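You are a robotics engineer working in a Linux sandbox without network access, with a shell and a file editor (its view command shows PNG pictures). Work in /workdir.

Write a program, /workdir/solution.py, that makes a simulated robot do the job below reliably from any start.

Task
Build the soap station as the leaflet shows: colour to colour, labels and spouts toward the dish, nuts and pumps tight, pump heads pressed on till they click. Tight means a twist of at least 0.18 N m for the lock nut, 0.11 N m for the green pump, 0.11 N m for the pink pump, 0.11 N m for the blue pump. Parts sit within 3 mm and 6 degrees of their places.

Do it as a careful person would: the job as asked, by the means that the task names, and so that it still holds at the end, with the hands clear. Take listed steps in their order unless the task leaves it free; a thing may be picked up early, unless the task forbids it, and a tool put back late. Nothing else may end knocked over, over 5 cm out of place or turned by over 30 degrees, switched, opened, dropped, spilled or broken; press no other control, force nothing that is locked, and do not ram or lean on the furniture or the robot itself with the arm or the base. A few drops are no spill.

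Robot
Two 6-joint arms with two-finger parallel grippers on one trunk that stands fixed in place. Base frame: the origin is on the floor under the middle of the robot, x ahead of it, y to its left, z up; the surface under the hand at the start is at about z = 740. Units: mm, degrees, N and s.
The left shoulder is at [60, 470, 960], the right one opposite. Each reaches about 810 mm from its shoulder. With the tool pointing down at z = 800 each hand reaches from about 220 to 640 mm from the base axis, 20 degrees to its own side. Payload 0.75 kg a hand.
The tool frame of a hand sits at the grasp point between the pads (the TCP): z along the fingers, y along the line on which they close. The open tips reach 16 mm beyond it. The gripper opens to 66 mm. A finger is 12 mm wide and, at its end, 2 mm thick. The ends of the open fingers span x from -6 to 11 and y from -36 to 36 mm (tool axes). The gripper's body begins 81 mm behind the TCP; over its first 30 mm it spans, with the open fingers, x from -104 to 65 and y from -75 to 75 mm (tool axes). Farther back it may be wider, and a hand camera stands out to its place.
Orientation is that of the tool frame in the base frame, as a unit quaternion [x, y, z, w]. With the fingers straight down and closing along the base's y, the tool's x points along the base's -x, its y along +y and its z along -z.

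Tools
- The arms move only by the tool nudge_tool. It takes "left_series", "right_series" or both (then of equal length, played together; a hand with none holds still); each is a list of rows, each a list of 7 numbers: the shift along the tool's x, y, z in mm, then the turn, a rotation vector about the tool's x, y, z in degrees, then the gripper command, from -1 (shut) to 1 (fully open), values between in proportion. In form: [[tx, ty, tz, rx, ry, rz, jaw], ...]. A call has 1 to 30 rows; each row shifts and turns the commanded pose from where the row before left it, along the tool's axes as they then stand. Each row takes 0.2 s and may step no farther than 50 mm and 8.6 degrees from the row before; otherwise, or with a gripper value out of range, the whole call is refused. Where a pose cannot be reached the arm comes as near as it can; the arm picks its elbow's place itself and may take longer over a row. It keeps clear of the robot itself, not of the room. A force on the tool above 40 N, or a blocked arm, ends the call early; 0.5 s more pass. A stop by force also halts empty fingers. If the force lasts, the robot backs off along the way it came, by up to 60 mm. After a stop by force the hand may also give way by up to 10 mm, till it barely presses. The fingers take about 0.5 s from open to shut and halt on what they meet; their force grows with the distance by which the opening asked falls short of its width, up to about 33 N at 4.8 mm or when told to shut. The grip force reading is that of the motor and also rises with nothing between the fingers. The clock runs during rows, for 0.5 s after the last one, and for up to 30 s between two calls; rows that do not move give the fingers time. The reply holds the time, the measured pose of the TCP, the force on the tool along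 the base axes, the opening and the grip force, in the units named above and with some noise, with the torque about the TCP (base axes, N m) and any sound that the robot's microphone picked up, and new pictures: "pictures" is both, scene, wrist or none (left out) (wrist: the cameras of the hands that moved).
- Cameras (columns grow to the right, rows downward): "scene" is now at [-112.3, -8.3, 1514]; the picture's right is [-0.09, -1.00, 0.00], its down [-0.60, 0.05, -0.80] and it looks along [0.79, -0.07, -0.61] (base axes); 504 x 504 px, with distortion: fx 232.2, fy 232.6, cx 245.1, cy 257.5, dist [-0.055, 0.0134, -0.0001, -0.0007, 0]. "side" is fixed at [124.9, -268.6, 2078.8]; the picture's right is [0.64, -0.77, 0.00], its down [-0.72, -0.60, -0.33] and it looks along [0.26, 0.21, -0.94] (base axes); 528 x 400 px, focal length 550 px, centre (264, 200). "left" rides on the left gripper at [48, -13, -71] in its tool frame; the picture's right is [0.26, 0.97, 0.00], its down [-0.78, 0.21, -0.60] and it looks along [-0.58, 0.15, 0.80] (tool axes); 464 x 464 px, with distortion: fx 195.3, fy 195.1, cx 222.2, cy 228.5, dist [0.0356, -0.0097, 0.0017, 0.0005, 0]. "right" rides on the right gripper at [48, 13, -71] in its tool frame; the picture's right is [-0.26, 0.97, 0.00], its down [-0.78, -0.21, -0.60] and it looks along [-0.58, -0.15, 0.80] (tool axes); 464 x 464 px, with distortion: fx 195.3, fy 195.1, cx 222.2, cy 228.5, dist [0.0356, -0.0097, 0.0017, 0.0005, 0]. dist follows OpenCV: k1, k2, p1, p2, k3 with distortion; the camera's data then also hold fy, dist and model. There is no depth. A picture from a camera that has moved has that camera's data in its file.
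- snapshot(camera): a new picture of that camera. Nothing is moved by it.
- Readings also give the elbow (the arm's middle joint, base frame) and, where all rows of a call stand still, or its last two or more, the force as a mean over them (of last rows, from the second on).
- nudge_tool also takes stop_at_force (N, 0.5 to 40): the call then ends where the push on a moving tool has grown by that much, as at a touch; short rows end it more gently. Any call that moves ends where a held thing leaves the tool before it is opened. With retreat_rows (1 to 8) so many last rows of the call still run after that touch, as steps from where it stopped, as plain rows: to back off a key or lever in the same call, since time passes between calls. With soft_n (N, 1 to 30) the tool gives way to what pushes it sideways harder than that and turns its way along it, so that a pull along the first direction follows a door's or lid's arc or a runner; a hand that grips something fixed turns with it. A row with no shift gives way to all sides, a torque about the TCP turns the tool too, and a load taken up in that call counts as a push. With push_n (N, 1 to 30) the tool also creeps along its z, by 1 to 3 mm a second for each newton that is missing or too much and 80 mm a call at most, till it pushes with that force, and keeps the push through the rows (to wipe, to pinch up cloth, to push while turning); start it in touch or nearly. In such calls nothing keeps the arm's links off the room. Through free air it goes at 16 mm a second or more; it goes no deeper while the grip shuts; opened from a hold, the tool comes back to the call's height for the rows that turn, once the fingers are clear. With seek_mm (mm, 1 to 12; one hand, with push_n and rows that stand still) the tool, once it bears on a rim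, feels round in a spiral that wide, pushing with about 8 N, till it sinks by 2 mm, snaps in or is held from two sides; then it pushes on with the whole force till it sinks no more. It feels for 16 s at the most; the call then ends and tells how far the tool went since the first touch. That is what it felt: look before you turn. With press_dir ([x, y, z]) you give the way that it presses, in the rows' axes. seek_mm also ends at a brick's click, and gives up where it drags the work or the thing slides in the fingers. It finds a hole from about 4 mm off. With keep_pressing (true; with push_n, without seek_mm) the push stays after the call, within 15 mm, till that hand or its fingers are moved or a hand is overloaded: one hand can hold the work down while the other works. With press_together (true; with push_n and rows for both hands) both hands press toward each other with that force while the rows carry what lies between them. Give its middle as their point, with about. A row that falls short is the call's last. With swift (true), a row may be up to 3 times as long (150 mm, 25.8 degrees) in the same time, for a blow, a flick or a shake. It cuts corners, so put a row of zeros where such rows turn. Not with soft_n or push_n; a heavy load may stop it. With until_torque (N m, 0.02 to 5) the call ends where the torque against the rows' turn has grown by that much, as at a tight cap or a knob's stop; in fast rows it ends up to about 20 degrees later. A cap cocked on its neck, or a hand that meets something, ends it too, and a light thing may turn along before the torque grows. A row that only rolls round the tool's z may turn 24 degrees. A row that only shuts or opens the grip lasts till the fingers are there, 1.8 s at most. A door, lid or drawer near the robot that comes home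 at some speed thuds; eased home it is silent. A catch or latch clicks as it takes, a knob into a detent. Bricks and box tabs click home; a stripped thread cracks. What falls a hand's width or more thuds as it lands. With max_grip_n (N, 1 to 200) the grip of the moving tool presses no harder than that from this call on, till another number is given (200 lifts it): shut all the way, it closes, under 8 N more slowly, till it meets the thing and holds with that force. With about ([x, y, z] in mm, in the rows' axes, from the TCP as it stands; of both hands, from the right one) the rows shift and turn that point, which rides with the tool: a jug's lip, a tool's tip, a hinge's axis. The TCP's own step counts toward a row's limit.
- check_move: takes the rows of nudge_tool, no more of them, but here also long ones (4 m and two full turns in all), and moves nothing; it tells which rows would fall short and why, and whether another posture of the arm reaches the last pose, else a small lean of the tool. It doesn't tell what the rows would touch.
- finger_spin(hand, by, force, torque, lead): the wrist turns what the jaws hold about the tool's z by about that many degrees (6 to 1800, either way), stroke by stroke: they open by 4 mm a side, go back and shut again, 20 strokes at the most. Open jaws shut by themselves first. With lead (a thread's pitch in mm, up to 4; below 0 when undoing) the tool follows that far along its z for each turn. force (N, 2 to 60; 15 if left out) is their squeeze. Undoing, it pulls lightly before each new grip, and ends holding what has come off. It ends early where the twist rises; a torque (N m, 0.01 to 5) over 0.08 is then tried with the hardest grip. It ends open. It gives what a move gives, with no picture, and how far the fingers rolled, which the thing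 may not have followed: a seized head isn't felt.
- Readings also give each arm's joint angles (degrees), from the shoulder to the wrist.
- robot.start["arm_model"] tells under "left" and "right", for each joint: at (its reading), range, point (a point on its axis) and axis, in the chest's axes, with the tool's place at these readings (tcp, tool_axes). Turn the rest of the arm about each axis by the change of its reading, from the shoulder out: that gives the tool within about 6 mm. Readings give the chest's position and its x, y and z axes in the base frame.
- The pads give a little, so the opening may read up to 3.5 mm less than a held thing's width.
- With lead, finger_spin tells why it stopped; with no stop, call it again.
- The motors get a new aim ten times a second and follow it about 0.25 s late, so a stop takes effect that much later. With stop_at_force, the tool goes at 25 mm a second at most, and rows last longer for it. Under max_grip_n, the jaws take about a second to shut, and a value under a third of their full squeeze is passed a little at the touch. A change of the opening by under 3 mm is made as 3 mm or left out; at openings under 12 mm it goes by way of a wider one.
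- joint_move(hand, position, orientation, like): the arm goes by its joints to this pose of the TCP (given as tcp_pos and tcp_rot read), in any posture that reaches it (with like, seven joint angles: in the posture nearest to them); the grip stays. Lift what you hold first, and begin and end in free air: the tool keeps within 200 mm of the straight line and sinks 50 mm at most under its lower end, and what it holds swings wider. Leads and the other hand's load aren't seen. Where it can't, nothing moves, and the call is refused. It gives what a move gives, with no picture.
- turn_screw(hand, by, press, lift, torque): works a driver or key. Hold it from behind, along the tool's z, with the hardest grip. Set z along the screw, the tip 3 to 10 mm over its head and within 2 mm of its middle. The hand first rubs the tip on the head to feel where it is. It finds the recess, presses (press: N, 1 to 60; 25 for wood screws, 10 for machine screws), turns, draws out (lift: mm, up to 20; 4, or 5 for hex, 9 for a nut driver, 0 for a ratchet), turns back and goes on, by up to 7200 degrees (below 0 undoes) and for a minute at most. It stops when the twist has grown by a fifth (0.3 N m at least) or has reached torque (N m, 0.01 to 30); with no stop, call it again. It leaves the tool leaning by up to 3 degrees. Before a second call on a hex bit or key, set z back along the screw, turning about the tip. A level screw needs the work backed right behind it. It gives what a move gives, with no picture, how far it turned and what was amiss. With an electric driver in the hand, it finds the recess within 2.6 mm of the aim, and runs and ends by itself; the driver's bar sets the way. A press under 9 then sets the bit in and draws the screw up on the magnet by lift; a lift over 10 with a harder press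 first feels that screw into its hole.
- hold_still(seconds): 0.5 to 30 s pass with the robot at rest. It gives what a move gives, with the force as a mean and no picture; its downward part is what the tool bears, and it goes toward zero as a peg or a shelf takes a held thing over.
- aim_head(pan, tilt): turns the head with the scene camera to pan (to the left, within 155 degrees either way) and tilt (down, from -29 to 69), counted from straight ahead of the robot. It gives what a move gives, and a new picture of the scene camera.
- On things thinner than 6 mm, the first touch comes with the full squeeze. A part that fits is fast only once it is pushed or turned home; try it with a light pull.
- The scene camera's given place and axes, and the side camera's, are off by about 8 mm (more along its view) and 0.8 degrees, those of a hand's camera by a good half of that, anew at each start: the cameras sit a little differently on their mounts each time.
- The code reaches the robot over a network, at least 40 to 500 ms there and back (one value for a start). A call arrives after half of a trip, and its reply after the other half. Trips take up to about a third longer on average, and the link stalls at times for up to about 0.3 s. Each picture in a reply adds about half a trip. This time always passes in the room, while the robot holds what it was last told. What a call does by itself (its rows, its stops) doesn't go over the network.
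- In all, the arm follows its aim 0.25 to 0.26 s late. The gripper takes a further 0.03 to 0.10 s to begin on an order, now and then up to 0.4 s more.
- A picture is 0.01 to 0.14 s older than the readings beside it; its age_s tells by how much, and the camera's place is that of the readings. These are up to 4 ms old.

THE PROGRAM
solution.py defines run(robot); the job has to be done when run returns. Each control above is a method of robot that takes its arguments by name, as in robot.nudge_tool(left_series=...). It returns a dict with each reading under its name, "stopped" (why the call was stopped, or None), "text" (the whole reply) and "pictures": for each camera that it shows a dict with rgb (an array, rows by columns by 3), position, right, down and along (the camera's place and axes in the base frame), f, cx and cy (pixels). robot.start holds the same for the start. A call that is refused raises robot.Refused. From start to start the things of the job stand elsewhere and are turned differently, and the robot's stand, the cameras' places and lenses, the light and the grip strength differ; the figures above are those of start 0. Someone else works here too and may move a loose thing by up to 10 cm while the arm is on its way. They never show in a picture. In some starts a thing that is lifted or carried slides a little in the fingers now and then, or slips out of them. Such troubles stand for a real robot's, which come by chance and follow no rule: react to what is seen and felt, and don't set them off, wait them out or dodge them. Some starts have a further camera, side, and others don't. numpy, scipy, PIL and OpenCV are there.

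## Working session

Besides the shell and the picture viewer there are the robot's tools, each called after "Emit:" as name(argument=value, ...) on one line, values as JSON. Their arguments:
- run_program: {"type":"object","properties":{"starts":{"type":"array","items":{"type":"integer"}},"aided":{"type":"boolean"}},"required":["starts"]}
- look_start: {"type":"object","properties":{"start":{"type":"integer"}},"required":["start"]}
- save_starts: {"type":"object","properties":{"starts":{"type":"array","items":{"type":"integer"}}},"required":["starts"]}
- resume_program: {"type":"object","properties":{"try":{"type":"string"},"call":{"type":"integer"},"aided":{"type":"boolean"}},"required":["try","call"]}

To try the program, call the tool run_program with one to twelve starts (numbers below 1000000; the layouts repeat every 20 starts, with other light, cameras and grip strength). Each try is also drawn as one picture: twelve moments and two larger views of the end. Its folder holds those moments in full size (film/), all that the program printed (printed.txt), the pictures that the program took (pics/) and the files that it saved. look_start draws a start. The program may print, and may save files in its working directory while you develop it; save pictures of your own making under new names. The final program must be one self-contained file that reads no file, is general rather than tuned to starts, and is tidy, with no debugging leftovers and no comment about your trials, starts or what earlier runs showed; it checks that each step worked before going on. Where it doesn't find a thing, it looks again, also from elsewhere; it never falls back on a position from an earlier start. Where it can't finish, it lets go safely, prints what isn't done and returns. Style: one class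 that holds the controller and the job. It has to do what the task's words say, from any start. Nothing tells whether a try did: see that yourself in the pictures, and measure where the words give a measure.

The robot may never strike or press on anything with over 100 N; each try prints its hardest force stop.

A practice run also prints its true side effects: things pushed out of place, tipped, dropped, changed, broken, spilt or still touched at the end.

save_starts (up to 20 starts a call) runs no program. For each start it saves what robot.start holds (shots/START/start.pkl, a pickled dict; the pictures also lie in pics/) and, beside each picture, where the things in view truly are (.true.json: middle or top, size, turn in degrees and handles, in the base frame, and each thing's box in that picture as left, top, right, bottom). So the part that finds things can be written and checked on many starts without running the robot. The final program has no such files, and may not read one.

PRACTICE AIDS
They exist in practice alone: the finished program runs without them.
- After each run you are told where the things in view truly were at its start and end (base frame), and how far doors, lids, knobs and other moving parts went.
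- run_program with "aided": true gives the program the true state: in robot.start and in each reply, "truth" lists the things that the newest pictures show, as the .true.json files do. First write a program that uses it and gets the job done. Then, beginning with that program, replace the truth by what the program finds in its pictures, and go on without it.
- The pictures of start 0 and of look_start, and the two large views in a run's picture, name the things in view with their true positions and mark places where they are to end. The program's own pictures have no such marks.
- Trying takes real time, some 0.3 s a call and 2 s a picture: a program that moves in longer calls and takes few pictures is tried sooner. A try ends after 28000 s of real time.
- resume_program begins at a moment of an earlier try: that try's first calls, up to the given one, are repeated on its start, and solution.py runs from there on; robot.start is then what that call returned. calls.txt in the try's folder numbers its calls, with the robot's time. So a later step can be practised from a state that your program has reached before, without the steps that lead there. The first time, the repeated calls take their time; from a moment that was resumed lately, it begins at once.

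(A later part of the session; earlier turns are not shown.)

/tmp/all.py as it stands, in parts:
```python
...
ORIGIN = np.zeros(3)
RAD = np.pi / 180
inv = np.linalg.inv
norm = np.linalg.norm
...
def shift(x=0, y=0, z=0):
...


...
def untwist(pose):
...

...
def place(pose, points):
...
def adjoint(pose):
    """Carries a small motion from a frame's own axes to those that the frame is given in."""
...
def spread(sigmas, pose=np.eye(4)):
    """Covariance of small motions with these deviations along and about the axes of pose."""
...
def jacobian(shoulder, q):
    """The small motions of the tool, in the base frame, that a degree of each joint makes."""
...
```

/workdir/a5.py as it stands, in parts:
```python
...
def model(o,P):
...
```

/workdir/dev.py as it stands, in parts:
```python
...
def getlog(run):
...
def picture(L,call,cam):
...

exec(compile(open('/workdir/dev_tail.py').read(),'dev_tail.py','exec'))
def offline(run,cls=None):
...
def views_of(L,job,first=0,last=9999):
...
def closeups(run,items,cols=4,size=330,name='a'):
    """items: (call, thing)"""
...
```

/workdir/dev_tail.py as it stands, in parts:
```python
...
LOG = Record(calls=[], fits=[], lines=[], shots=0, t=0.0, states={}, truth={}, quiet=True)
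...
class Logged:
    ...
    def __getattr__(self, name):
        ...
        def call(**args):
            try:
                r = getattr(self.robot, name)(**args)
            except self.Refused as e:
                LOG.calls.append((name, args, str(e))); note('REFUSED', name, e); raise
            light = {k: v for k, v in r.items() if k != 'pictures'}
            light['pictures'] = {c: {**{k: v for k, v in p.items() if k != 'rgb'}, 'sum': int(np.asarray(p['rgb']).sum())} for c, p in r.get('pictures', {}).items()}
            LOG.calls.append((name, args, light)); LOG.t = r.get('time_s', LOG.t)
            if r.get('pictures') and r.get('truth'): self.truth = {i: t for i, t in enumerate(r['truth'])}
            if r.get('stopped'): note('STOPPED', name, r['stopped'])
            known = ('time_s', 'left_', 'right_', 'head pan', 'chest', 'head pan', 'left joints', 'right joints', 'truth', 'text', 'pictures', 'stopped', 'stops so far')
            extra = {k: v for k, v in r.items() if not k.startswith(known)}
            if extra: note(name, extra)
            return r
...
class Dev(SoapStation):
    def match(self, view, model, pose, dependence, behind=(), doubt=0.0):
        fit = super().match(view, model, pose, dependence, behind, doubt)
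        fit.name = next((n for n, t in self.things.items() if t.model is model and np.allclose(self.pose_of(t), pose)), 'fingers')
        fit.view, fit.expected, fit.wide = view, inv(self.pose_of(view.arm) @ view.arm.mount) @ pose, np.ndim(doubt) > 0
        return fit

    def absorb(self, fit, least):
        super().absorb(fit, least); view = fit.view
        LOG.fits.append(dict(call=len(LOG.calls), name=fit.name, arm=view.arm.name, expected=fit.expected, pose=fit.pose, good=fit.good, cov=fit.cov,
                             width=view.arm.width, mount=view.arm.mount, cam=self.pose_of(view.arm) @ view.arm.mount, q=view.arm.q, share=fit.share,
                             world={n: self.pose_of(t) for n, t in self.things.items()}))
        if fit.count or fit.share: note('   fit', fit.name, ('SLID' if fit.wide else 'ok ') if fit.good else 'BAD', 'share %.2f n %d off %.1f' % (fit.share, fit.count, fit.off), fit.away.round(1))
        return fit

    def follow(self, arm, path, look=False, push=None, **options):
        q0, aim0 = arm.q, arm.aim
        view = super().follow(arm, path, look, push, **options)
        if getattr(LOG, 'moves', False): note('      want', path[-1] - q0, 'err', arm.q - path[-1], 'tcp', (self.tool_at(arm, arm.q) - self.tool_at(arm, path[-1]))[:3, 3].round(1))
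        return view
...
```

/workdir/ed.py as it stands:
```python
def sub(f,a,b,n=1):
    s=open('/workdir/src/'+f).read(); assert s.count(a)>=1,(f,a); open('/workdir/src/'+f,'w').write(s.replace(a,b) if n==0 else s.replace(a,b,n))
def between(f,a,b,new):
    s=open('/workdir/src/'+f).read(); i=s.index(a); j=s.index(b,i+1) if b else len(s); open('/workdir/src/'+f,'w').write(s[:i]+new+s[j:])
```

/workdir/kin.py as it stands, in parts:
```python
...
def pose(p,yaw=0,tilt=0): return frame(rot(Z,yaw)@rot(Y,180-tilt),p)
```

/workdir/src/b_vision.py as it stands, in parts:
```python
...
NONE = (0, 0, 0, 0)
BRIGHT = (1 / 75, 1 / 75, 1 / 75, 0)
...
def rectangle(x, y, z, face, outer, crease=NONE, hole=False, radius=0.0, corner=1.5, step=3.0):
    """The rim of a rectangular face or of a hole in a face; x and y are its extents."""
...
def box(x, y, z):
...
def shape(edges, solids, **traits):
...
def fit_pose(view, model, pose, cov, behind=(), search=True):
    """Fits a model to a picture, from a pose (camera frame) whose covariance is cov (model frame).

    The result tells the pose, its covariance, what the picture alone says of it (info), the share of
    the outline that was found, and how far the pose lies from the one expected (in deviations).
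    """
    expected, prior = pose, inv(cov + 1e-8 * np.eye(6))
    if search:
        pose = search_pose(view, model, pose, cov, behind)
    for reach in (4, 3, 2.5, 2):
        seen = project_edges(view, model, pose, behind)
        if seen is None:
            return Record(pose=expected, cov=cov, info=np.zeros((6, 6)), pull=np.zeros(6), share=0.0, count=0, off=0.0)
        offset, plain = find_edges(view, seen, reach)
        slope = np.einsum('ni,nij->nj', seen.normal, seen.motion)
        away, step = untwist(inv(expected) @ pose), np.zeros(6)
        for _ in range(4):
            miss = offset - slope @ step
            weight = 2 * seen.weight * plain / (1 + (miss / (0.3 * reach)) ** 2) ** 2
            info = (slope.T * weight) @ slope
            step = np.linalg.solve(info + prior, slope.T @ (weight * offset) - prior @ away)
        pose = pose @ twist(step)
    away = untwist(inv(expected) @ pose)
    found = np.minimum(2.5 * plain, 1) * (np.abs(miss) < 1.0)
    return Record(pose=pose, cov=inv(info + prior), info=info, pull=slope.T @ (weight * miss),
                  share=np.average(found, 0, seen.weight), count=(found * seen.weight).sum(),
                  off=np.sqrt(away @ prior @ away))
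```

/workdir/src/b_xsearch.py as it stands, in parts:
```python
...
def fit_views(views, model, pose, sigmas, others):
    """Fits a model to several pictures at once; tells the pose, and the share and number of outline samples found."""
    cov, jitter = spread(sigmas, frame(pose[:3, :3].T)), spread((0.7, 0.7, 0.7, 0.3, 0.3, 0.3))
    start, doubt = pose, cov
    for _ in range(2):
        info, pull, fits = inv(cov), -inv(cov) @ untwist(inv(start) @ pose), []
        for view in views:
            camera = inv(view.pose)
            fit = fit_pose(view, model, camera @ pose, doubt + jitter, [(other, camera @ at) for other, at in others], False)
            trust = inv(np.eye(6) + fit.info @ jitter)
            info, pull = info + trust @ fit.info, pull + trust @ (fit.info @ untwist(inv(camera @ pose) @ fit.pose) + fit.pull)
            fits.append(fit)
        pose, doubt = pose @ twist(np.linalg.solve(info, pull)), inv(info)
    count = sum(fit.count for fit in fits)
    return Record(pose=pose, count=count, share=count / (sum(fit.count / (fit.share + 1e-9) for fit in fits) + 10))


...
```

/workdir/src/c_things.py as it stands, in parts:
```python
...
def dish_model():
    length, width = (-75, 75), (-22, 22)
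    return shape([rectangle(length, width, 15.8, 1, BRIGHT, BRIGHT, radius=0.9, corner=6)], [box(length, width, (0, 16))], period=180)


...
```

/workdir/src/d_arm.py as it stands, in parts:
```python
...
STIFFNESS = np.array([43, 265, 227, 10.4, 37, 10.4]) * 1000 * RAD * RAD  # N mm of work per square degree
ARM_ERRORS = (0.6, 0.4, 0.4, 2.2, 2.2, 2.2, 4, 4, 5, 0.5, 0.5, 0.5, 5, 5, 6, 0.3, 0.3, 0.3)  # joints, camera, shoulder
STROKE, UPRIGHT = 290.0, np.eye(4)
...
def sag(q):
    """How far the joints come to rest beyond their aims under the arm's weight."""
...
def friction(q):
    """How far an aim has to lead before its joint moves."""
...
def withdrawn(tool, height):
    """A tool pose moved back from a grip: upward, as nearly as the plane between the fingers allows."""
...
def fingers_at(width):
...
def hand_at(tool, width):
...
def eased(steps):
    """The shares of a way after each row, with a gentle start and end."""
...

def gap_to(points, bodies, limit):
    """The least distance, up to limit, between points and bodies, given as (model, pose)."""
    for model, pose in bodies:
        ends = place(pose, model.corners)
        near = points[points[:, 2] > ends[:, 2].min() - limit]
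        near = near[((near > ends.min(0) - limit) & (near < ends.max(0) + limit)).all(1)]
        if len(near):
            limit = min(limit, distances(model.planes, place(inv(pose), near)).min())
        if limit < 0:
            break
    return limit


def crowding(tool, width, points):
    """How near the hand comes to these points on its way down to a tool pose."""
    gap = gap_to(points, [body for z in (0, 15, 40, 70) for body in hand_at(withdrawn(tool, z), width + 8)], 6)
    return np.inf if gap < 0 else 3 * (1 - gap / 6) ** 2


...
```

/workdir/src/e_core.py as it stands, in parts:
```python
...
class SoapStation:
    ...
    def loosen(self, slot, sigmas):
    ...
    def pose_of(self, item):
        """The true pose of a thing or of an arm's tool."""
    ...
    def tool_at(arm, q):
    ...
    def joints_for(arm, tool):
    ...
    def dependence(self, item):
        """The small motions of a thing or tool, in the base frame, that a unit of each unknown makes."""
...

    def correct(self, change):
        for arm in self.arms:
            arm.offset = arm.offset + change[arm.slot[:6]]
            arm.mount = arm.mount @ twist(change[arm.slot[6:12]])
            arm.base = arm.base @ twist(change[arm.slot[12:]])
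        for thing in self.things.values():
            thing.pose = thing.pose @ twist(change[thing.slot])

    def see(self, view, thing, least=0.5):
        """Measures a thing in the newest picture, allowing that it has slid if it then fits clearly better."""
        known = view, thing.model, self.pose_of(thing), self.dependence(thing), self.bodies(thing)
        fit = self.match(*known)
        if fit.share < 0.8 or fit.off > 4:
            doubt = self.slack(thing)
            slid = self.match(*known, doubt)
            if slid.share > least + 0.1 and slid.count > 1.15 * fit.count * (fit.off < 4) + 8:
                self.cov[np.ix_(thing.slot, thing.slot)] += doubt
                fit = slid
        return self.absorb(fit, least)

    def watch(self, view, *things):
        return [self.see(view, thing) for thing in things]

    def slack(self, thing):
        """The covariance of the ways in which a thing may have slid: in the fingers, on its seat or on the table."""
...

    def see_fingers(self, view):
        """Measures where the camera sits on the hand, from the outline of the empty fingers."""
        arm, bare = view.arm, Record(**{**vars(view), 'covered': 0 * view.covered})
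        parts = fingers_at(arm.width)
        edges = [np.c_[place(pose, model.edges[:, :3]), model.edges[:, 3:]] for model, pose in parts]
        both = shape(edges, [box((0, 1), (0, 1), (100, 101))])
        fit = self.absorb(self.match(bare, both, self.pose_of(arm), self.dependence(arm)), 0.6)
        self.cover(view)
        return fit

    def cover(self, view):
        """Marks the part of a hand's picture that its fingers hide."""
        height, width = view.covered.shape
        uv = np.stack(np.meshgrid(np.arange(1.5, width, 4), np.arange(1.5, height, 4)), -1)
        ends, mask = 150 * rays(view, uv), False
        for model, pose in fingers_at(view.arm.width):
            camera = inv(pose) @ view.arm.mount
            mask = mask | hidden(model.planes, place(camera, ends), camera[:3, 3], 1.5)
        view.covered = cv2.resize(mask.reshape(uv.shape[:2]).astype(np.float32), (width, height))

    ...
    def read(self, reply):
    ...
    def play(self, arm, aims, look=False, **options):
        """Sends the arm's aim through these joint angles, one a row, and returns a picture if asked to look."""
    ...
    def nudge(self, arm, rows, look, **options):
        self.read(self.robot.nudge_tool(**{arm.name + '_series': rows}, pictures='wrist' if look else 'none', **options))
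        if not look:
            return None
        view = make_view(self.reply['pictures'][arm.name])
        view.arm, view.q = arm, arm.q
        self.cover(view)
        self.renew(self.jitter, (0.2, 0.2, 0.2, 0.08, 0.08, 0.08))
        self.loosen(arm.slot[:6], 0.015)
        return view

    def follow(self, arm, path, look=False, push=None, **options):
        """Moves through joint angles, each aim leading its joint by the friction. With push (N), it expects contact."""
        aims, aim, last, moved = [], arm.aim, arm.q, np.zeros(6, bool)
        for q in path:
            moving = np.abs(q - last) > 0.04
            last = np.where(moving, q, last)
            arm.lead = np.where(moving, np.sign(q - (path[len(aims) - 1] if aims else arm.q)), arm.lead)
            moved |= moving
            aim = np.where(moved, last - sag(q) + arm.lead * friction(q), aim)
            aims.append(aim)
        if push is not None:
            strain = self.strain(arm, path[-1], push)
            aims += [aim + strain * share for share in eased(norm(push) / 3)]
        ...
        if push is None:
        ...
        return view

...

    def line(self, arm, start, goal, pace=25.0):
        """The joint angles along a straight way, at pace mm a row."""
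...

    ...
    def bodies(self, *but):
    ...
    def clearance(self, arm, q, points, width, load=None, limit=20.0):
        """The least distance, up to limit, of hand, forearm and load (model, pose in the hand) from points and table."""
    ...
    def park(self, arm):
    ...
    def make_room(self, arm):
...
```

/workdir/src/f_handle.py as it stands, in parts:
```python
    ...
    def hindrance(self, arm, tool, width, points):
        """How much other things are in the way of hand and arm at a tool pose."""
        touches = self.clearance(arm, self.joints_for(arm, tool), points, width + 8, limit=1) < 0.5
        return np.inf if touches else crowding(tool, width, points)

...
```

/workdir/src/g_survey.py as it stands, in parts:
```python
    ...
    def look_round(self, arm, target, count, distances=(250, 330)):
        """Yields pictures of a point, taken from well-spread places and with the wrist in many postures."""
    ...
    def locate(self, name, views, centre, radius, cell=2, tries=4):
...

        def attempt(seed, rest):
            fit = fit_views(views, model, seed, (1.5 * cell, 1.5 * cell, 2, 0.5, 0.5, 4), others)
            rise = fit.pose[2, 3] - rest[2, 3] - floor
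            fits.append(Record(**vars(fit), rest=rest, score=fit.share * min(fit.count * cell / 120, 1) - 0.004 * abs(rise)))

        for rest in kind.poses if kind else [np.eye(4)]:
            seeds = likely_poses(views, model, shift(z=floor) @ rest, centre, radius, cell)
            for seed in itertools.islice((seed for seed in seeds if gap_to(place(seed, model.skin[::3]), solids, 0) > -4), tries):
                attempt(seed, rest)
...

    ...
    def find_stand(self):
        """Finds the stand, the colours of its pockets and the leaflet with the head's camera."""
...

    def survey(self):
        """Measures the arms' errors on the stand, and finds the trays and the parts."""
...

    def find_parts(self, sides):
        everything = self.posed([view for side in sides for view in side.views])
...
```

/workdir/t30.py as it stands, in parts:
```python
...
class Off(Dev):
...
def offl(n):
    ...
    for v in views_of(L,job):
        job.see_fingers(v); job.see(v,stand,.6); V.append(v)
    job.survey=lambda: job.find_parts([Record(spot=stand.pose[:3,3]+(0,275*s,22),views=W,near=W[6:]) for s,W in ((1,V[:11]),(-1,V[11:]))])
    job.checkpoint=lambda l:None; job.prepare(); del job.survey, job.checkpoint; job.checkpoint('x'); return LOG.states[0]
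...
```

```bash
cd /workdir && cp -r src src_025 && python - <<'E'
from ed import *
# ---- see
between('e_core.py','    def absorb(self, fit, least):','    def correct(', '''    def absorb(self, fit, least):
        """Corrects the estimate by a fit if that is convincing; a fit is lost if the picture speaks against it."""
        fit.good = fit.share >= least and fit.count >= 14 and fit.off < 5
        fit.lost = not fit.good and fit.shown >= 28
        if fit.good:
            gain = self.cov @ fit.h.T @ inv(np.eye(6) + fit.info @ (fit.prior + spread((0.02 * norm(fit.away),) * 6)))
            self.correct(gain @ (fit.info @ fit.away + fit.pull))
            self.cov -= gain @ fit.info @ fit.h @ self.cov
            self.cov = (self.cov + self.cov.T) / 2
        return fit

''')
between('e_core.py','    def see(self, view, thing, least=0.5):','    def watch(', '''    def see(self, view, thing, least=0.5, slides=((0.1, 1.5), (1, 5))):
        """Measures a thing in the newest picture, allowing that it has crept or slid if it then fits clearly better.

        slides are the shares of its slack that are tried, each with the penalty that its fit has to make up for.
        """
        known, best = (view, thing.model, self.pose_of(thing), self.dependence(thing), self.bodies(thing)), Record(score=-np.inf)
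        for share, penalty in ((0, 0), *slides):
            if best.score < 21 - penalty:
                fit = self.match(*known, share * self.slack(thing))
                fit.score, fit.slid = 25 * fit.share * min(fit.count / 40, 1) - fit.off ** 2 / 2 - penalty, share
                best = max(best, fit, key=lambda fit: fit.score)
        if best.share >= least:
            self.cov[np.ix_(thing.slot, thing.slot)] += best.slid * self.slack(thing)
        return self.absorb(best, least)

''')
between('e_core.py','    def see_fingers(self, view):','    def cover(', '''    def see_fingers(self, view):
        """Measures where the camera sits on the hand, from the outline of the open fingers."""
        arm, bare = view.arm, Record(**{**vars(view), 'covered': 0 * view.covered})
        edges = [np.c_[place(pose, model.edges[:, :3]), model.edges[:, 3:]] for model, pose in fingers_at(arm.width)]
        both = shape(edges, [box((0, 1), (0, 1), (100, 101))])
        return self.absorb(self.match(bare, both, self.pose_of(arm), self.dependence(arm)), 0.75)

''')
sub('e_core.py',"""        self.loosen(arm.slot[:6], 0.015)
        return view""","""        self.loosen(arm.slot[:6], 0.015)
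        if arm.held:
            self.cov[np.ix_(arm.held.slot, arm.held.slot)] += 0.002 * self.slack(arm.held)
        return view""")
sub('b_vision.py',"share=0.0, count=0, off=0.0)","share=0.0, count=0, shown=0, off=0.0)")
sub('b_vision.py',"""count=(found * seen.weight).sum(),
""","""count=(found * seen.weight).sum(), shown=seen.weight.sum(),
""")
sub('b_xsearch.py',"sum(fit.count / (fit.share + 1e-9) for fit in fits)","sum(fit.shown for fit in fits)")
sub('d_arm.py',"2.2, 2.2, 2.2, 4, 4, 5, 0.5","2.2, 2.2, 2.2, 4.5, 4.5, 7, 0.5")
sub('c_things.py',"""    return shape([rectangle(length, width, 15.8, 1, BRIGHT, BRIGHT, radius=0.9, corner=6)], [box(length, width, (0, 16))], period=180)""",
"""    return shape([rectangle(length, width, 15.8, 1, BRIGHT, BRIGHT, radius=0.9, corner=6),
                  rectangle((-73, 73), (-20, 20), 15.8, 1, NONE, BRIGHT, hole=True, radius=0.9, corner=6)],
                 [box(length, width, (0, 16))], period=180)""")
between('g_survey.py','    def survey(self):','    def find_parts(','''    def calibrate(self, arm):
        """Measures an arm's errors in pictures of the stand and of its fingers, and returns the pictures."""
        for _ in range(3):
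            stand, views, seen = self.things['stand'], [], 0
            for view in self.look_round(arm, place(stand.pose, 22 * Z), 6, (265, 330)):
                seen += self.see(view, stand, 0.65, ()).good
                views.append(view)
            if seen >= 4:
                break
            self.park(arm)
            self.find_stand()
        for view in views[:4]:
            self.see_fingers(view)
        for view in views:
            self.cover(view)
        return views

    def survey(self):
        """Measures the arms' errors, and finds the stand, the trays and the parts."""
        for arm in self.arms:
            self.park(arm)
        stand, sides = self.find_stand(), []
        for arm in self.arms:
            self.make_room(arm)
            views = self.calibrate(arm)
            spot = stand.pose[:3, 3] + (0, 275 * arm.side, 22)
            for view in self.look_round(arm, spot, 5, (265, 330)):
                self.see(view, stand, 0.65, ())
                views.append(view)
            sides.append(Record(spot=spot, views=views, near=views[-5:]))
        self.find_parts(sides)

''')
sub('g_survey.py',"""            rise = fit.pose[2, 3] - rest[2, 3] - floor
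            fits.append(Record(**vars(fit), rest=rest, score=fit.share * min(fit.count * cell / 120, 1) - 0.004 * abs(rise)))
""","""            rise = fit.pose[2, 3] - rest[2, 3] - floor
            if vacant(fit.pose):
                fits.append(Record(**vars(fit), rest=rest, score=fit.share * min(fit.count * cell / 120, 1) - 0.004 * abs(rise)))
""")
sub('g_survey.py',"""        def attempt(seed, rest):""","""        def vacant(pose):
            return gap_to(np.vstack([place(pose, model.skin[::3]), place(pose, model.centre)]), solids, 0) > -4

        def attempt(seed, rest):""")
sub('g_survey.py',"itertools.islice((seed for seed in seeds if gap_to(place(seed, model.skin[::3]), solids, 0) > -4), tries)","itertools.islice(filter(vacant, seeds), tries)")
E
python - <<'E'
import re
s=open('/workdir/dev_tail.py').read()
s=s.replace("np.ndim(doubt) > 0","np.ndim(doubt) > 0 and np.abs(doubt).max() > 0")
s=s.replace("('SLID' if fit.wide else 'ok ')","({1: 'SLID', 0.1: 'ok crept'}.get(getattr(fit, 'slid', 0), 'ok '))")
open('/workdir/dev_tail.py','w').write(s)
s=open('/workdir/t28.py').read()
s=s.replace("""        job.see_fingers(v); job.see(v,stand,.6); V.append(v)
""","""        job.see(v,stand,.65,()); V.append(v)
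        if len(V) in (6,17):
            for w in V[-6:-2]: job.see_fingers(w)
            for w in V[-6:]: job.cover(w)
""")
open('/workdir/t28.py','w').write(s)
s=open('/workdir/t30.py').read()
s=s.replace("""        job.see_fingers(v); job.see(v,stand,.6); V.append(v)
""","""        job.see(v,stand,.65,()); V.append(v)
        if len(V) in (6,17):
            for w in V[-6:-2]: job.see_fingers(w)
            for w in V[-6:]: job.cover(w)
""")
open('/workdir/t30.py','w').write(s)
E
cat > t35.py <<'E'
# offline calibration + detection on full-run logs
from t30 import *
for run in sys.argv[1:]:
    L=getlog(run); LOG.lines=[]
    reply=dict(L.calls[2][2]); reply['pictures']={'scene':picture(L,3,'scene')}
    job=Off(Record(start=L.start,aim_head=lambda **k:reply)); stand=job.find_stand(); V=[]
    for v in views_of(L,job,0,min(L.states)):
        job.see(v,stand,.65,()); V.append(v)
        if len(V) in (6,17):
            for w in V[-6:-2]: job.see_fingers(w)
            for w in V[-6:]: job.cover(w)
    print(run,len(V),[l.split('fit ')[1][:32] for l in LOG.lines if 'fit ' in l and ('BAD' in l or float(l.split('off ')[1].split()[0])>2.5)])
    for a,b in zip(job.arms,Off(Record(start=L.start)).arms): print('  ',a.offset.round(1),untwist(inv(b.mount)@a.mount).round(1))
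    LOG.lines=[]
    job.find_parts([Record(spot=stand.pose[:3,3]+(0,275*s,22),views=W,near=W[-5:]) for s,W in ((1,V[:11]),(-1,V[11:]))])
    print('  ',[l.split('locate ')[1].split(' n ')[0].replace(' share','') for l in LOG.lines if 'locate' in l][3:], [job.things['nut %d'%k].pose[:2,3].round() for k in (1,2)])
E
(python t35.py 025_start121 025_start122 > /tmp/d1.txt 2>&1 & python t35.py 025_start128 025_start134 > /tmp/d2.txt 2>&1; wait; cat /tmp/d1.txt /tmp/d2.txt | cut -c1-450; python t33.py 025_start121 26)
```

```text
025_start121 27 ['fingers BAD share 0.73 n 99 off ', 'stand BAD share 1.00 n 13 off 0.']
   [ 0.7  0.2  0.2 -3.4 -0.5  1.7] [-0.3 -1.8  0.3  0.2 -0.  -0. ]
   [-0.   0.2  0.1 -1.2  0.6  0.6] [ -0.9  -2.9 -11.8  -0.4  -0.    0.7]
   ['bottle tray 0.74', 'green bottle 0.78', 'pink bottle 0.70', 'blue bottle 0.78', 'green head 0.69', 'pink head 0.72', 'blue head 0.75', 'green pump 0.78', 'pink pump 0.85', 'blue pump 0.59', 'parts tray 0.93', 'bar 0.84', 'dish 0.66', 'grid 0.88', 'nut 1 0.77', 'nut 2 0.71'] [array([ 493., -161.]), array([ 492., -228.])]
025_start122 28 ['stand BAD share 0.60 n 86 off 0.']
   [ 0.  -0.   0.1  0.6  1.   0.6] [-0.2 -1.8 -3.7  0.3  0.5 -0.6]
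   [ 0.7 -0.3 -0.1 -2.2 -0.6  1.8] [-3.9 -0.9 -1.4 -0.1 -0.2 -0.4]
Traceback (most recent call last):
  File "/workdir/t35.py", line 15, in <module>
    job.find_parts([Record(spot=stand.pose[:3,3]+(0,275*s,22),views=W,near=W[-5:]) for s,W in ((1,V[:11]),(-1,V[11:]))])
    ~~~~~~~~~~~~~~^^^^^^^^^^^^^^^^^^^^^^^^^^^^^^^^^^^^^^^^^^^^^^^^^^^^^^^^^^^^^^^^^^^^^^^^^^^^^^^^^^^^^^^^^^^^^^^^^^^^^^
  File "/tmp/all.py", line 1687, in find_parts
    self.trays.append(self.search(name, side.spot, side.near))
                      ~~~~~~~~~~~^^^^^^^^^^^^^^^^^^^^^^^^^^^^
  File "/tmp/all.py", line 1600, in search
    raise Trouble(f'the {name} is not to be found')
dev.Trouble: the parts tray is not to be found
025_start128 22 ['stand ok  share 0.91 n 406 off 3', 'stand BAD share 0.60 n 115 off 0', 'stand BAD share 0.19 n 75 off 0.', 'stand ok  share 0.90 n 380 off 4', 'stand ok  share 0.91 n 425 off 2']
   [-0.1 -0.4  0.2  1.8  1.8 -1.6] [-1.4  0.7  0.6 -0.4  0.1  0. ]
   [ 1.1  0.1  0.2 -3.7 -1.2 -6. ] [-2.7 -1.8 10.5 -0.4 -0.1 -0.1]
   ['bottle tray 0.72', 'green bottle 0.68', 'pink bottle 0.80', 'blue bottle 0.73', 'green head 0.75', 'pink head 0.76', 'blue head 0.62', 'green pump 0.73', 'pink pump 0.83', 'blue pump 0.65', 'parts tray 0.92', 'bar 0.97', 'dish 0.68', 'grid 0.83', 'nut 1 0.83', 'nut 2 0.79'] [array([ 665., -102.]), array([ 652., -183.])]
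025_start134 22 ['stand BAD share 1.00 n 12 off 1.']
   [ 0.2 -0.2 -0.2 -0.7 -0.3  0.3] [ 0.1 -1.3  9.5 -0.4  0.4 -0.3]
   [-0.4 -0.2 -0.   1.1  1.1  0.7] [-1.6  1.   5.3  0.  -0.5  0.3]
   ['bottle tray 0.73', 'green bottle 0.66', 'pink bottle 0.69', 'blue bottle 0.71', 'green head 0.77', 'pink head 0.74', 'blue head 0.67', 'green pump 0.85', 'pink pump 0.81', 'blue pump 0.84', 'parts tray 0.95', 'bar 0.92', 'dish 0.69', 'grid 0.91', 'nut 1 0.81', 'nut 2 0.77'] [array([ 518., -211.]), array([ 496., -259.])]
left 10 flex 0 chi2 31 [-0.   0.1  0.2 -3.4 -0.5  1.5 -0.1 -1.7  0.7  0.2 -0.1  0.   1.3 -0.2 -2.  -0.3  0.2  0.7  0.   0.   0.   0.   0.   0. ]
left 10 flex 1 chi2 28 [-0.   0.1  0.2 -3.4 -0.5  1.4 -0.2 -1.6  0.6  0.2 -0.1  0.   0.7 -0.1 -2.1 -0.3  0.2  0.8 -0.   0.   0.1  0.1 -0.2  0. ]
right 9 flex 0 chi2 14 [  0.    0.3   0.1  -1.2   0.6   1.1  -1.2  -3.1 -11.8  -0.4   0.2   0.3   1.8   2.1   0.1  -0.2  -0.    0.1   0.    0.    0.    0.    0.    0. ]
right 9 flex 1 chi2 14 [  0.    0.1   0.1  -1.2   0.6   1.1  -1.2  -2.8 -12.1  -0.4   0.2   0.2   1.9   2.1   1.5  -0.2  -0.    0.1  -0.    0.1   0.1  -0.1  -0.1   0. ]
```

```bash
cd /workdir && sed -i 's/views_of(L,job,0,min(L.states))/views_of(L,job,0,26)/' t35.py && (python t35.py 025_start122 > /tmp/d1.txt 2>&1; python t33.py 025_start128 26 >> /tmp/d1.txt & python t28.py > /tmp/d2.txt 2>&1; wait; cat /tmp/d1.txt| cut -c1-450; grep -v '^   z' /tmp/d2.txt | cut -c1-250)
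```

```text
025_start122 22 []
   [0.  0.1 0.1 0.6 1.  0.6] [-0.3 -1.8 -3.7  0.3  0.5 -0.5]
   [ 0.7 -0.3 -0.1 -2.2 -0.6  1.8] [-3.9 -0.9 -1.4 -0.1 -0.2 -0.4]
   ['bottle tray 0.76', 'green bottle 0.68', 'pink bottle 0.78', 'blue bottle 0.80', 'green head 0.66', 'pink head 0.78', 'blue head 0.66', 'green pump 0.79', 'pink pump 0.83', 'blue pump 0.66', 'parts tray 0.95', 'bar 0.90', 'dish 0.63', 'grid 0.90', 'nut 1 0.81', 'nut 2 0.81'] [array([ 529., -168.]), array([ 542., -101.])]
left 9 flex 0 chi2 61 [-0.  -0.6  0.2  1.8  1.9 -1.6 -1.1  1.   0.5 -0.4  0.1 -0.  -1.4 -1.3  6.  -0.3  0.4  0.   0.   0.   0.   0.   0.   0. ]
left 9 flex 1 chi2 49 [-0.  -0.1  0.1  1.8  1.7 -1.6 -1.1 -1.1  2.8 -0.4  0.1 -0.  -0.8 -1.  -1.9 -0.1  0.1  0.  -0.  -0.   0.2  0.5  0.4  0. ]
right 11 flex 0 chi2 36 [  0.2   0.1   0.3  -3.7  -1.2  -5.7  -2.6  -1.7  10.4  -0.4   0.   -0.3 -16.9  -2.7  -0.3   0.1  -0.1  -0.9   0.    0.    0.    0.    0.    0. ]
right 11 flex 1 chi2 32 [  0.3  -0.1   0.1  -3.7  -1.2  -5.6  -2.5  -1.6  10.4  -0.4   0.   -0.3 -16.9  -2.7  -0.2   0.   -0.1  -1.    0.    0.1   0.5   0.   -0.4   0. ]
101 {'green': -57.0, 'pink': 0.0, 'blue': 57.0} cpu 23.2 []
   BAD 0 ['leaflet share 0.66 n 20 [590', 'leaflet share 0.93 n 217 [59', 'bottle tray share 0.77 n 802', 'bottle tray share 0.44 n 454', 'bottle tray share 0.77 n 802', 'parts tray share 0.94 n 337 '] []
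102 {'green': -57.0, 'pink': 0.0, 'blue': 57.0} cpu 20.6 []
   BAD 0 ['leaflet share 0.64 n 17 [677', 'leaflet share 0.92 n 213 [67', 'bottle tray share 0.77 n 774', 'bottle tray share 0.47 n 461', 'bottle tray share 0.77 n 774', 'parts tray share 0.93 n 328 '] []
103 {'green': -57.0, 'pink': 0.0, 'blue': 57.0} cpu 19.8 []
   BAD 1 ['leaflet share 0.56 n 16 [772', 'leaflet share 0.96 n 272 [74', 'bottle tray share 0.76 n 819', 'bottle tray share 0.48 n 434', 'bottle tray share 0.76 n 819', 'parts tray share 0.92 n 394 '] []
106 {'green': -57.0, 'pink': 0.0, 'blue': 57.0} cpu 18.6 []
   BAD 0 ['leaflet share 0.67 n 20 [676', 'leaflet share 0.91 n 196 [67', 'bottle tray share 0.76 n 902', 'bottle tray share 0.41 n 398', 'bottle tray share 0.76 n 902', 'parts tray share 0.94 n 352 '] []
108 {'green': -57.0, 'pink': 0.0, 'blue': 57.0} cpu 19.3 []
   BAD 0 ['leaflet share 0.65 n 18 [786', 'leaflet share 0.89 n 228 [77', 'bottle tray share 0.74 n 754', 'bottle tray share 0.54 n 512', 'bottle tray share 0.74 n 754', 'parts tray share 0.91 n 347 '] []
110 {'green': -57.0, 'pink': 0.0, 'blue': 57.0} cpu 19.8 [('dish', array([-0.6, 10.2,  0. ]), 1)]
   BAD 0 ['leaflet share 0.66 n 19 [583', 'leaflet share 0.93 n 234 [57', 'bottle tray share 0.74 n 761', 'bottle tray share 0.46 n 472', 'bottle tray share 0.74 n 761', 'parts tray share 0.94 n 323 '] []
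111 {'green': -57.0, 'pink': 0.0, 'blue': 57.0} cpu 20.3 [('dish', array([ 0.1,  7.5, -0. ]), 0)]
   BAD 1 ['leaflet share 0.64 n 18 [763', 'leaflet share 0.93 n 283 [75', 'bottle tray share 0.71 n 752', 'bottle tray share 0.44 n 453', 'bottle tray share 0.71 n 752', 'parts tray share 0.90 n 399 '] []
113 {'green': -57.0, 'pink': 0.0, 'blue': 57.0} cpu 20.1 []
   BAD 1 ['leaflet share 0.54 n 18 [627', 'leaflet share 0.89 n 230 [62', 'bottle tray share 0.74 n 733', 'bottle tray share 0.52 n 511', 'bottle tray share 0.74 n 733', 'parts tray share 0.91 n 405 '] []
116 {'green': -57.0, 'pink': 0.0, 'blue': 57.0} cpu 20.7 []
   BAD 0 ['leaflet share 0.70 n 23 [640', 'leaflet share 0.93 n 204 [63', 'bottle tray share 0.78 n 833', 'bottle tray share 0.52 n 462', 'bottle tray share 0.78 n 833', 'parts tray share 0.90 n 384 '] []
119 {'green': -57.0, 'pink': 0.0, 'blue': 57.0} cpu 20.5 []
   BAD 1 ['leaflet share 0.50 n 13 [610', 'leaflet share 0.92 n 239 [62', 'bottle tray share 0.77 n 748', 'bottle tray share 0.44 n 378', 'bottle tray share 0.77 n 748', 'parts tray share 0.87 n 333 '] []
```

```bash
cd /workdir && python - <<'E'
from dev import *
L=getlog('025_start128')
F=[f for f in L.fits if f['name']=='dish']
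print([(f['call'],round(f['share'],2)) for f in F][:80])
E
```

```text
[(55, np.float64(1.0)), (56, np.float64(1.0)), (235, np.float64(1.0)), (236, np.float64(1.0)), (289, np.float64(1.0)), (291, np.float64(1.0)), (294, np.float64(0.99)), (296, np.float64(0.86)), (298, np.float64(0.79)), (300, np.float64(0.95)), (302, np.float64(1.0)), (303, np.float64(1.0)), (310, np.float64(1.0)), (311, np.float64(0.84)), (313, np.float64(0.98)), (320, np.float64(0.94)), (322, np.float64(0.67)), (323, np.float64(0.9)), (324, np.float64(0.98)), (336, 0.0), (338, 0.0), (340, 0.0), (341, 0.0), (348, 0.0), (349, 0.0), (350, 0.0)]
```

```bash
cd /workdir && python - <<'E'
from dev import *
closeups('025_start128',[(c,'dish') for c in (55,235,289,296,298,303,311,322)],4,380)
E
```

```text
(no output)
```

View /workdir/v/a.png

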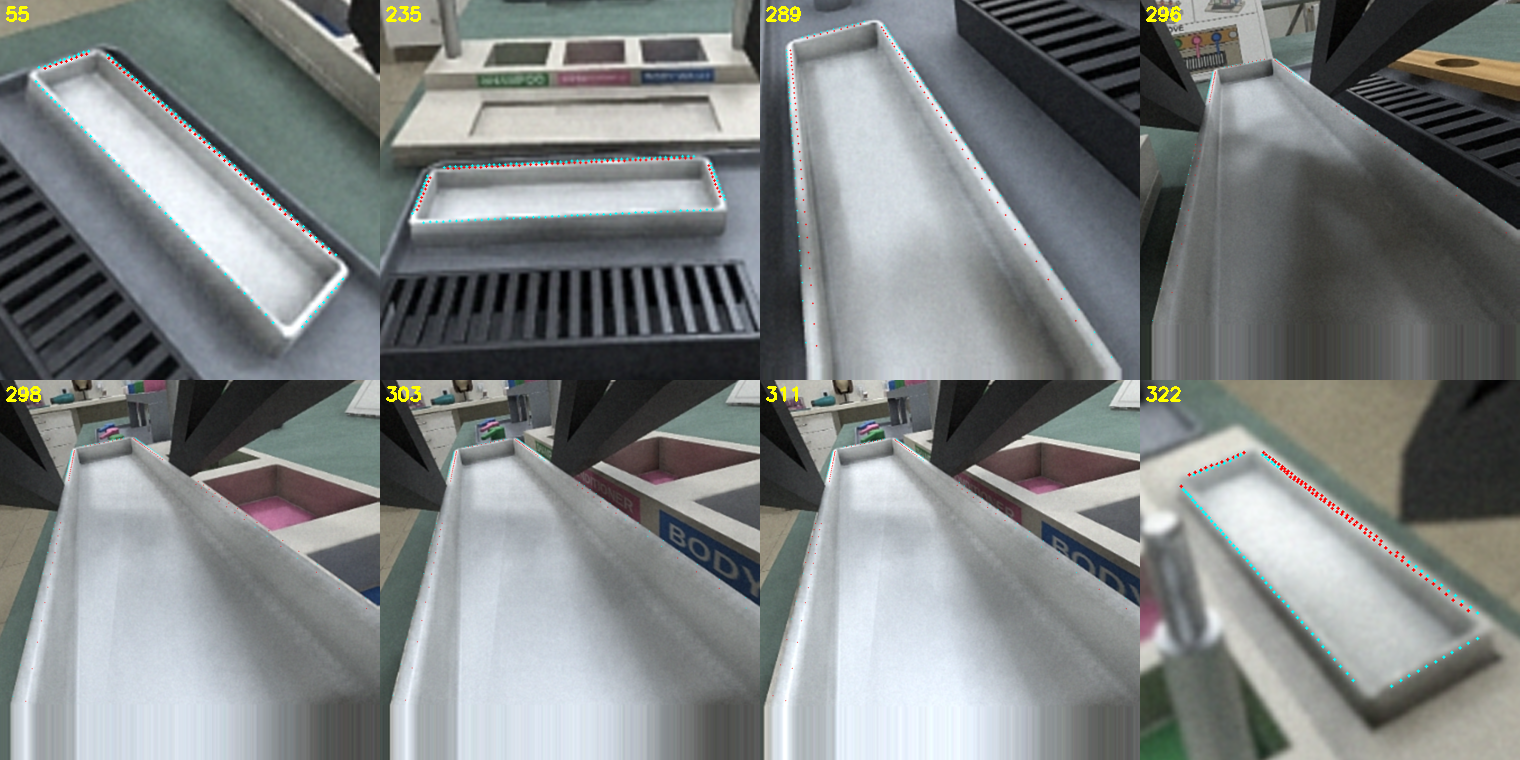

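```bash
cd /workdir && cp src_025/c_things.py src/c_things.py && python - <<'E'
from ed import *
# ---- follow with a load along the way
between('e_core.py','    def follow(self, arm, path','    def line(', '''    def follow(self, arm, path, look=False, push=None, loads=None, **options):
        """Moves through joint angles, each aim leading its joint by the friction.

        With push (N) it expects contact at the end; loads are forces and torques to be exerted along the way.
        """
        aims, aim, last, moved = [], arm.aim, arm.q, np.zeros(6, bool) | (loads is not None)
        for q in path:
            moving = np.abs(q - last) > 0.04
            last = np.where(moving, q, last)
            arm.lead = np.where(moving, np.sign(q - (path[len(aims) - 1] if aims else arm.q)), arm.lead)
            moved |= moving
            aim = np.where(moved, last - sag(q) + arm.lead * friction(q), aim)
            aims.append(aim)
        if loads is not None:
            aims = [aim + self.strain(arm, q, *load) for aim, q, load in zip(aims, path, loads)]
        if push is not None:
            strain = self.strain(arm, path[-1], push)
            aims += [aim + strain * share for share in eased(norm(push) / 3)]
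        view = self.play(arm, aims, look, **options)
        if push is None and loads is None:
            rest, band = arm.q - sag(arm.q), friction(arm.q)
            arm.aim = np.where(moved, 0.3 * arm.aim + 0.7 * (rest + arm.lead * band), np.clip(arm.aim, rest - band, rest + band))
        return view

    def strain(self, arm, q, force, torque=ORIGIN):
        """The lead of the aims that makes the tool push with this force (N) and torque (N mm)."""
        motion = adjoint(inv(shift(*self.tool_at(arm, q)[:3, 3])) @ arm.base) @ jacobian(ORIGIN, q + arm.offset)
        return motion.T @ np.r_[force, torque * RAD] / STIFFNESS

''')
sub('d_arm.py','''def crowding(tool, width, points):
    """How near the hand comes to these points on its way down to a tool pose."""
    gap = gap_to(points, [body for z in (0, 15, 40, 70) for body in hand_at(withdrawn(tool, z), width + 8)], 6)
    return np.inf if gap < 0 else 3 * (1 - gap / 6) ** 2''','''def crowding(tool, width, points, least=0.0):
    """How near the hand comes to these points on its way down to a tool pose; infinite if nearer than least."""
    gap = gap_to(points, [body for z in (0, 15, 40, 70) for body in hand_at(withdrawn(tool, z), width + 8)], 6, least)
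    return np.inf if gap < least else 3 * (1 - gap / 6) ** 2''')
sub('d_arm.py','def gap_to(points, bodies, limit):','def gap_to(points, bodies, limit, least=0.0):')
sub('d_arm.py','        if limit < 0:\n            break','        if limit < least:\n            break')
sub('f_handle.py',"""        touches = self.clearance(arm, self.joints_for(arm, tool), points, width + 8, limit=1) < 0.5
        return np.inf if touches else crowding(tool, width, points)""","""        touches = self.clearance(arm, self.joints_for(arm, tool), points, width + 4, limit=1) < -0.5
        return np.inf if touches else crowding(tool, width, points, -1.5)""")
E
grep -n "gap_to(" src/*.py | cut -c1-170
```

```text
src/d_arm.py:61:def gap_to(points, bodies, limit, least=0.0):
src/d_arm.py:76:    gap = gap_to(points, [body for z in (0, 15, 40, 70) for body in hand_at(withdrawn(tool, z), width + 8)], 6, least)
src/e_core.py:278:        return gap_to(points, bodies + [(FOREARM_BODY, frames[3])], min(limit, height - self.unexplored))
src/f_handle.py:96:        spare = gap_to(self.obstacles(thing), hand_at(above(0), grip.width), 14)
src/g_survey.py:46:            return gap_to(np.vstack([place(pose, model.skin[::3]), place(pose, model.centre)]), solids, 0) > -4
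src/h_job.py:21:                    gap_to(points, [(thing.model, shift(z=z) @ spot)], 14) >= 14 for z in (0, 35, 70)):
```

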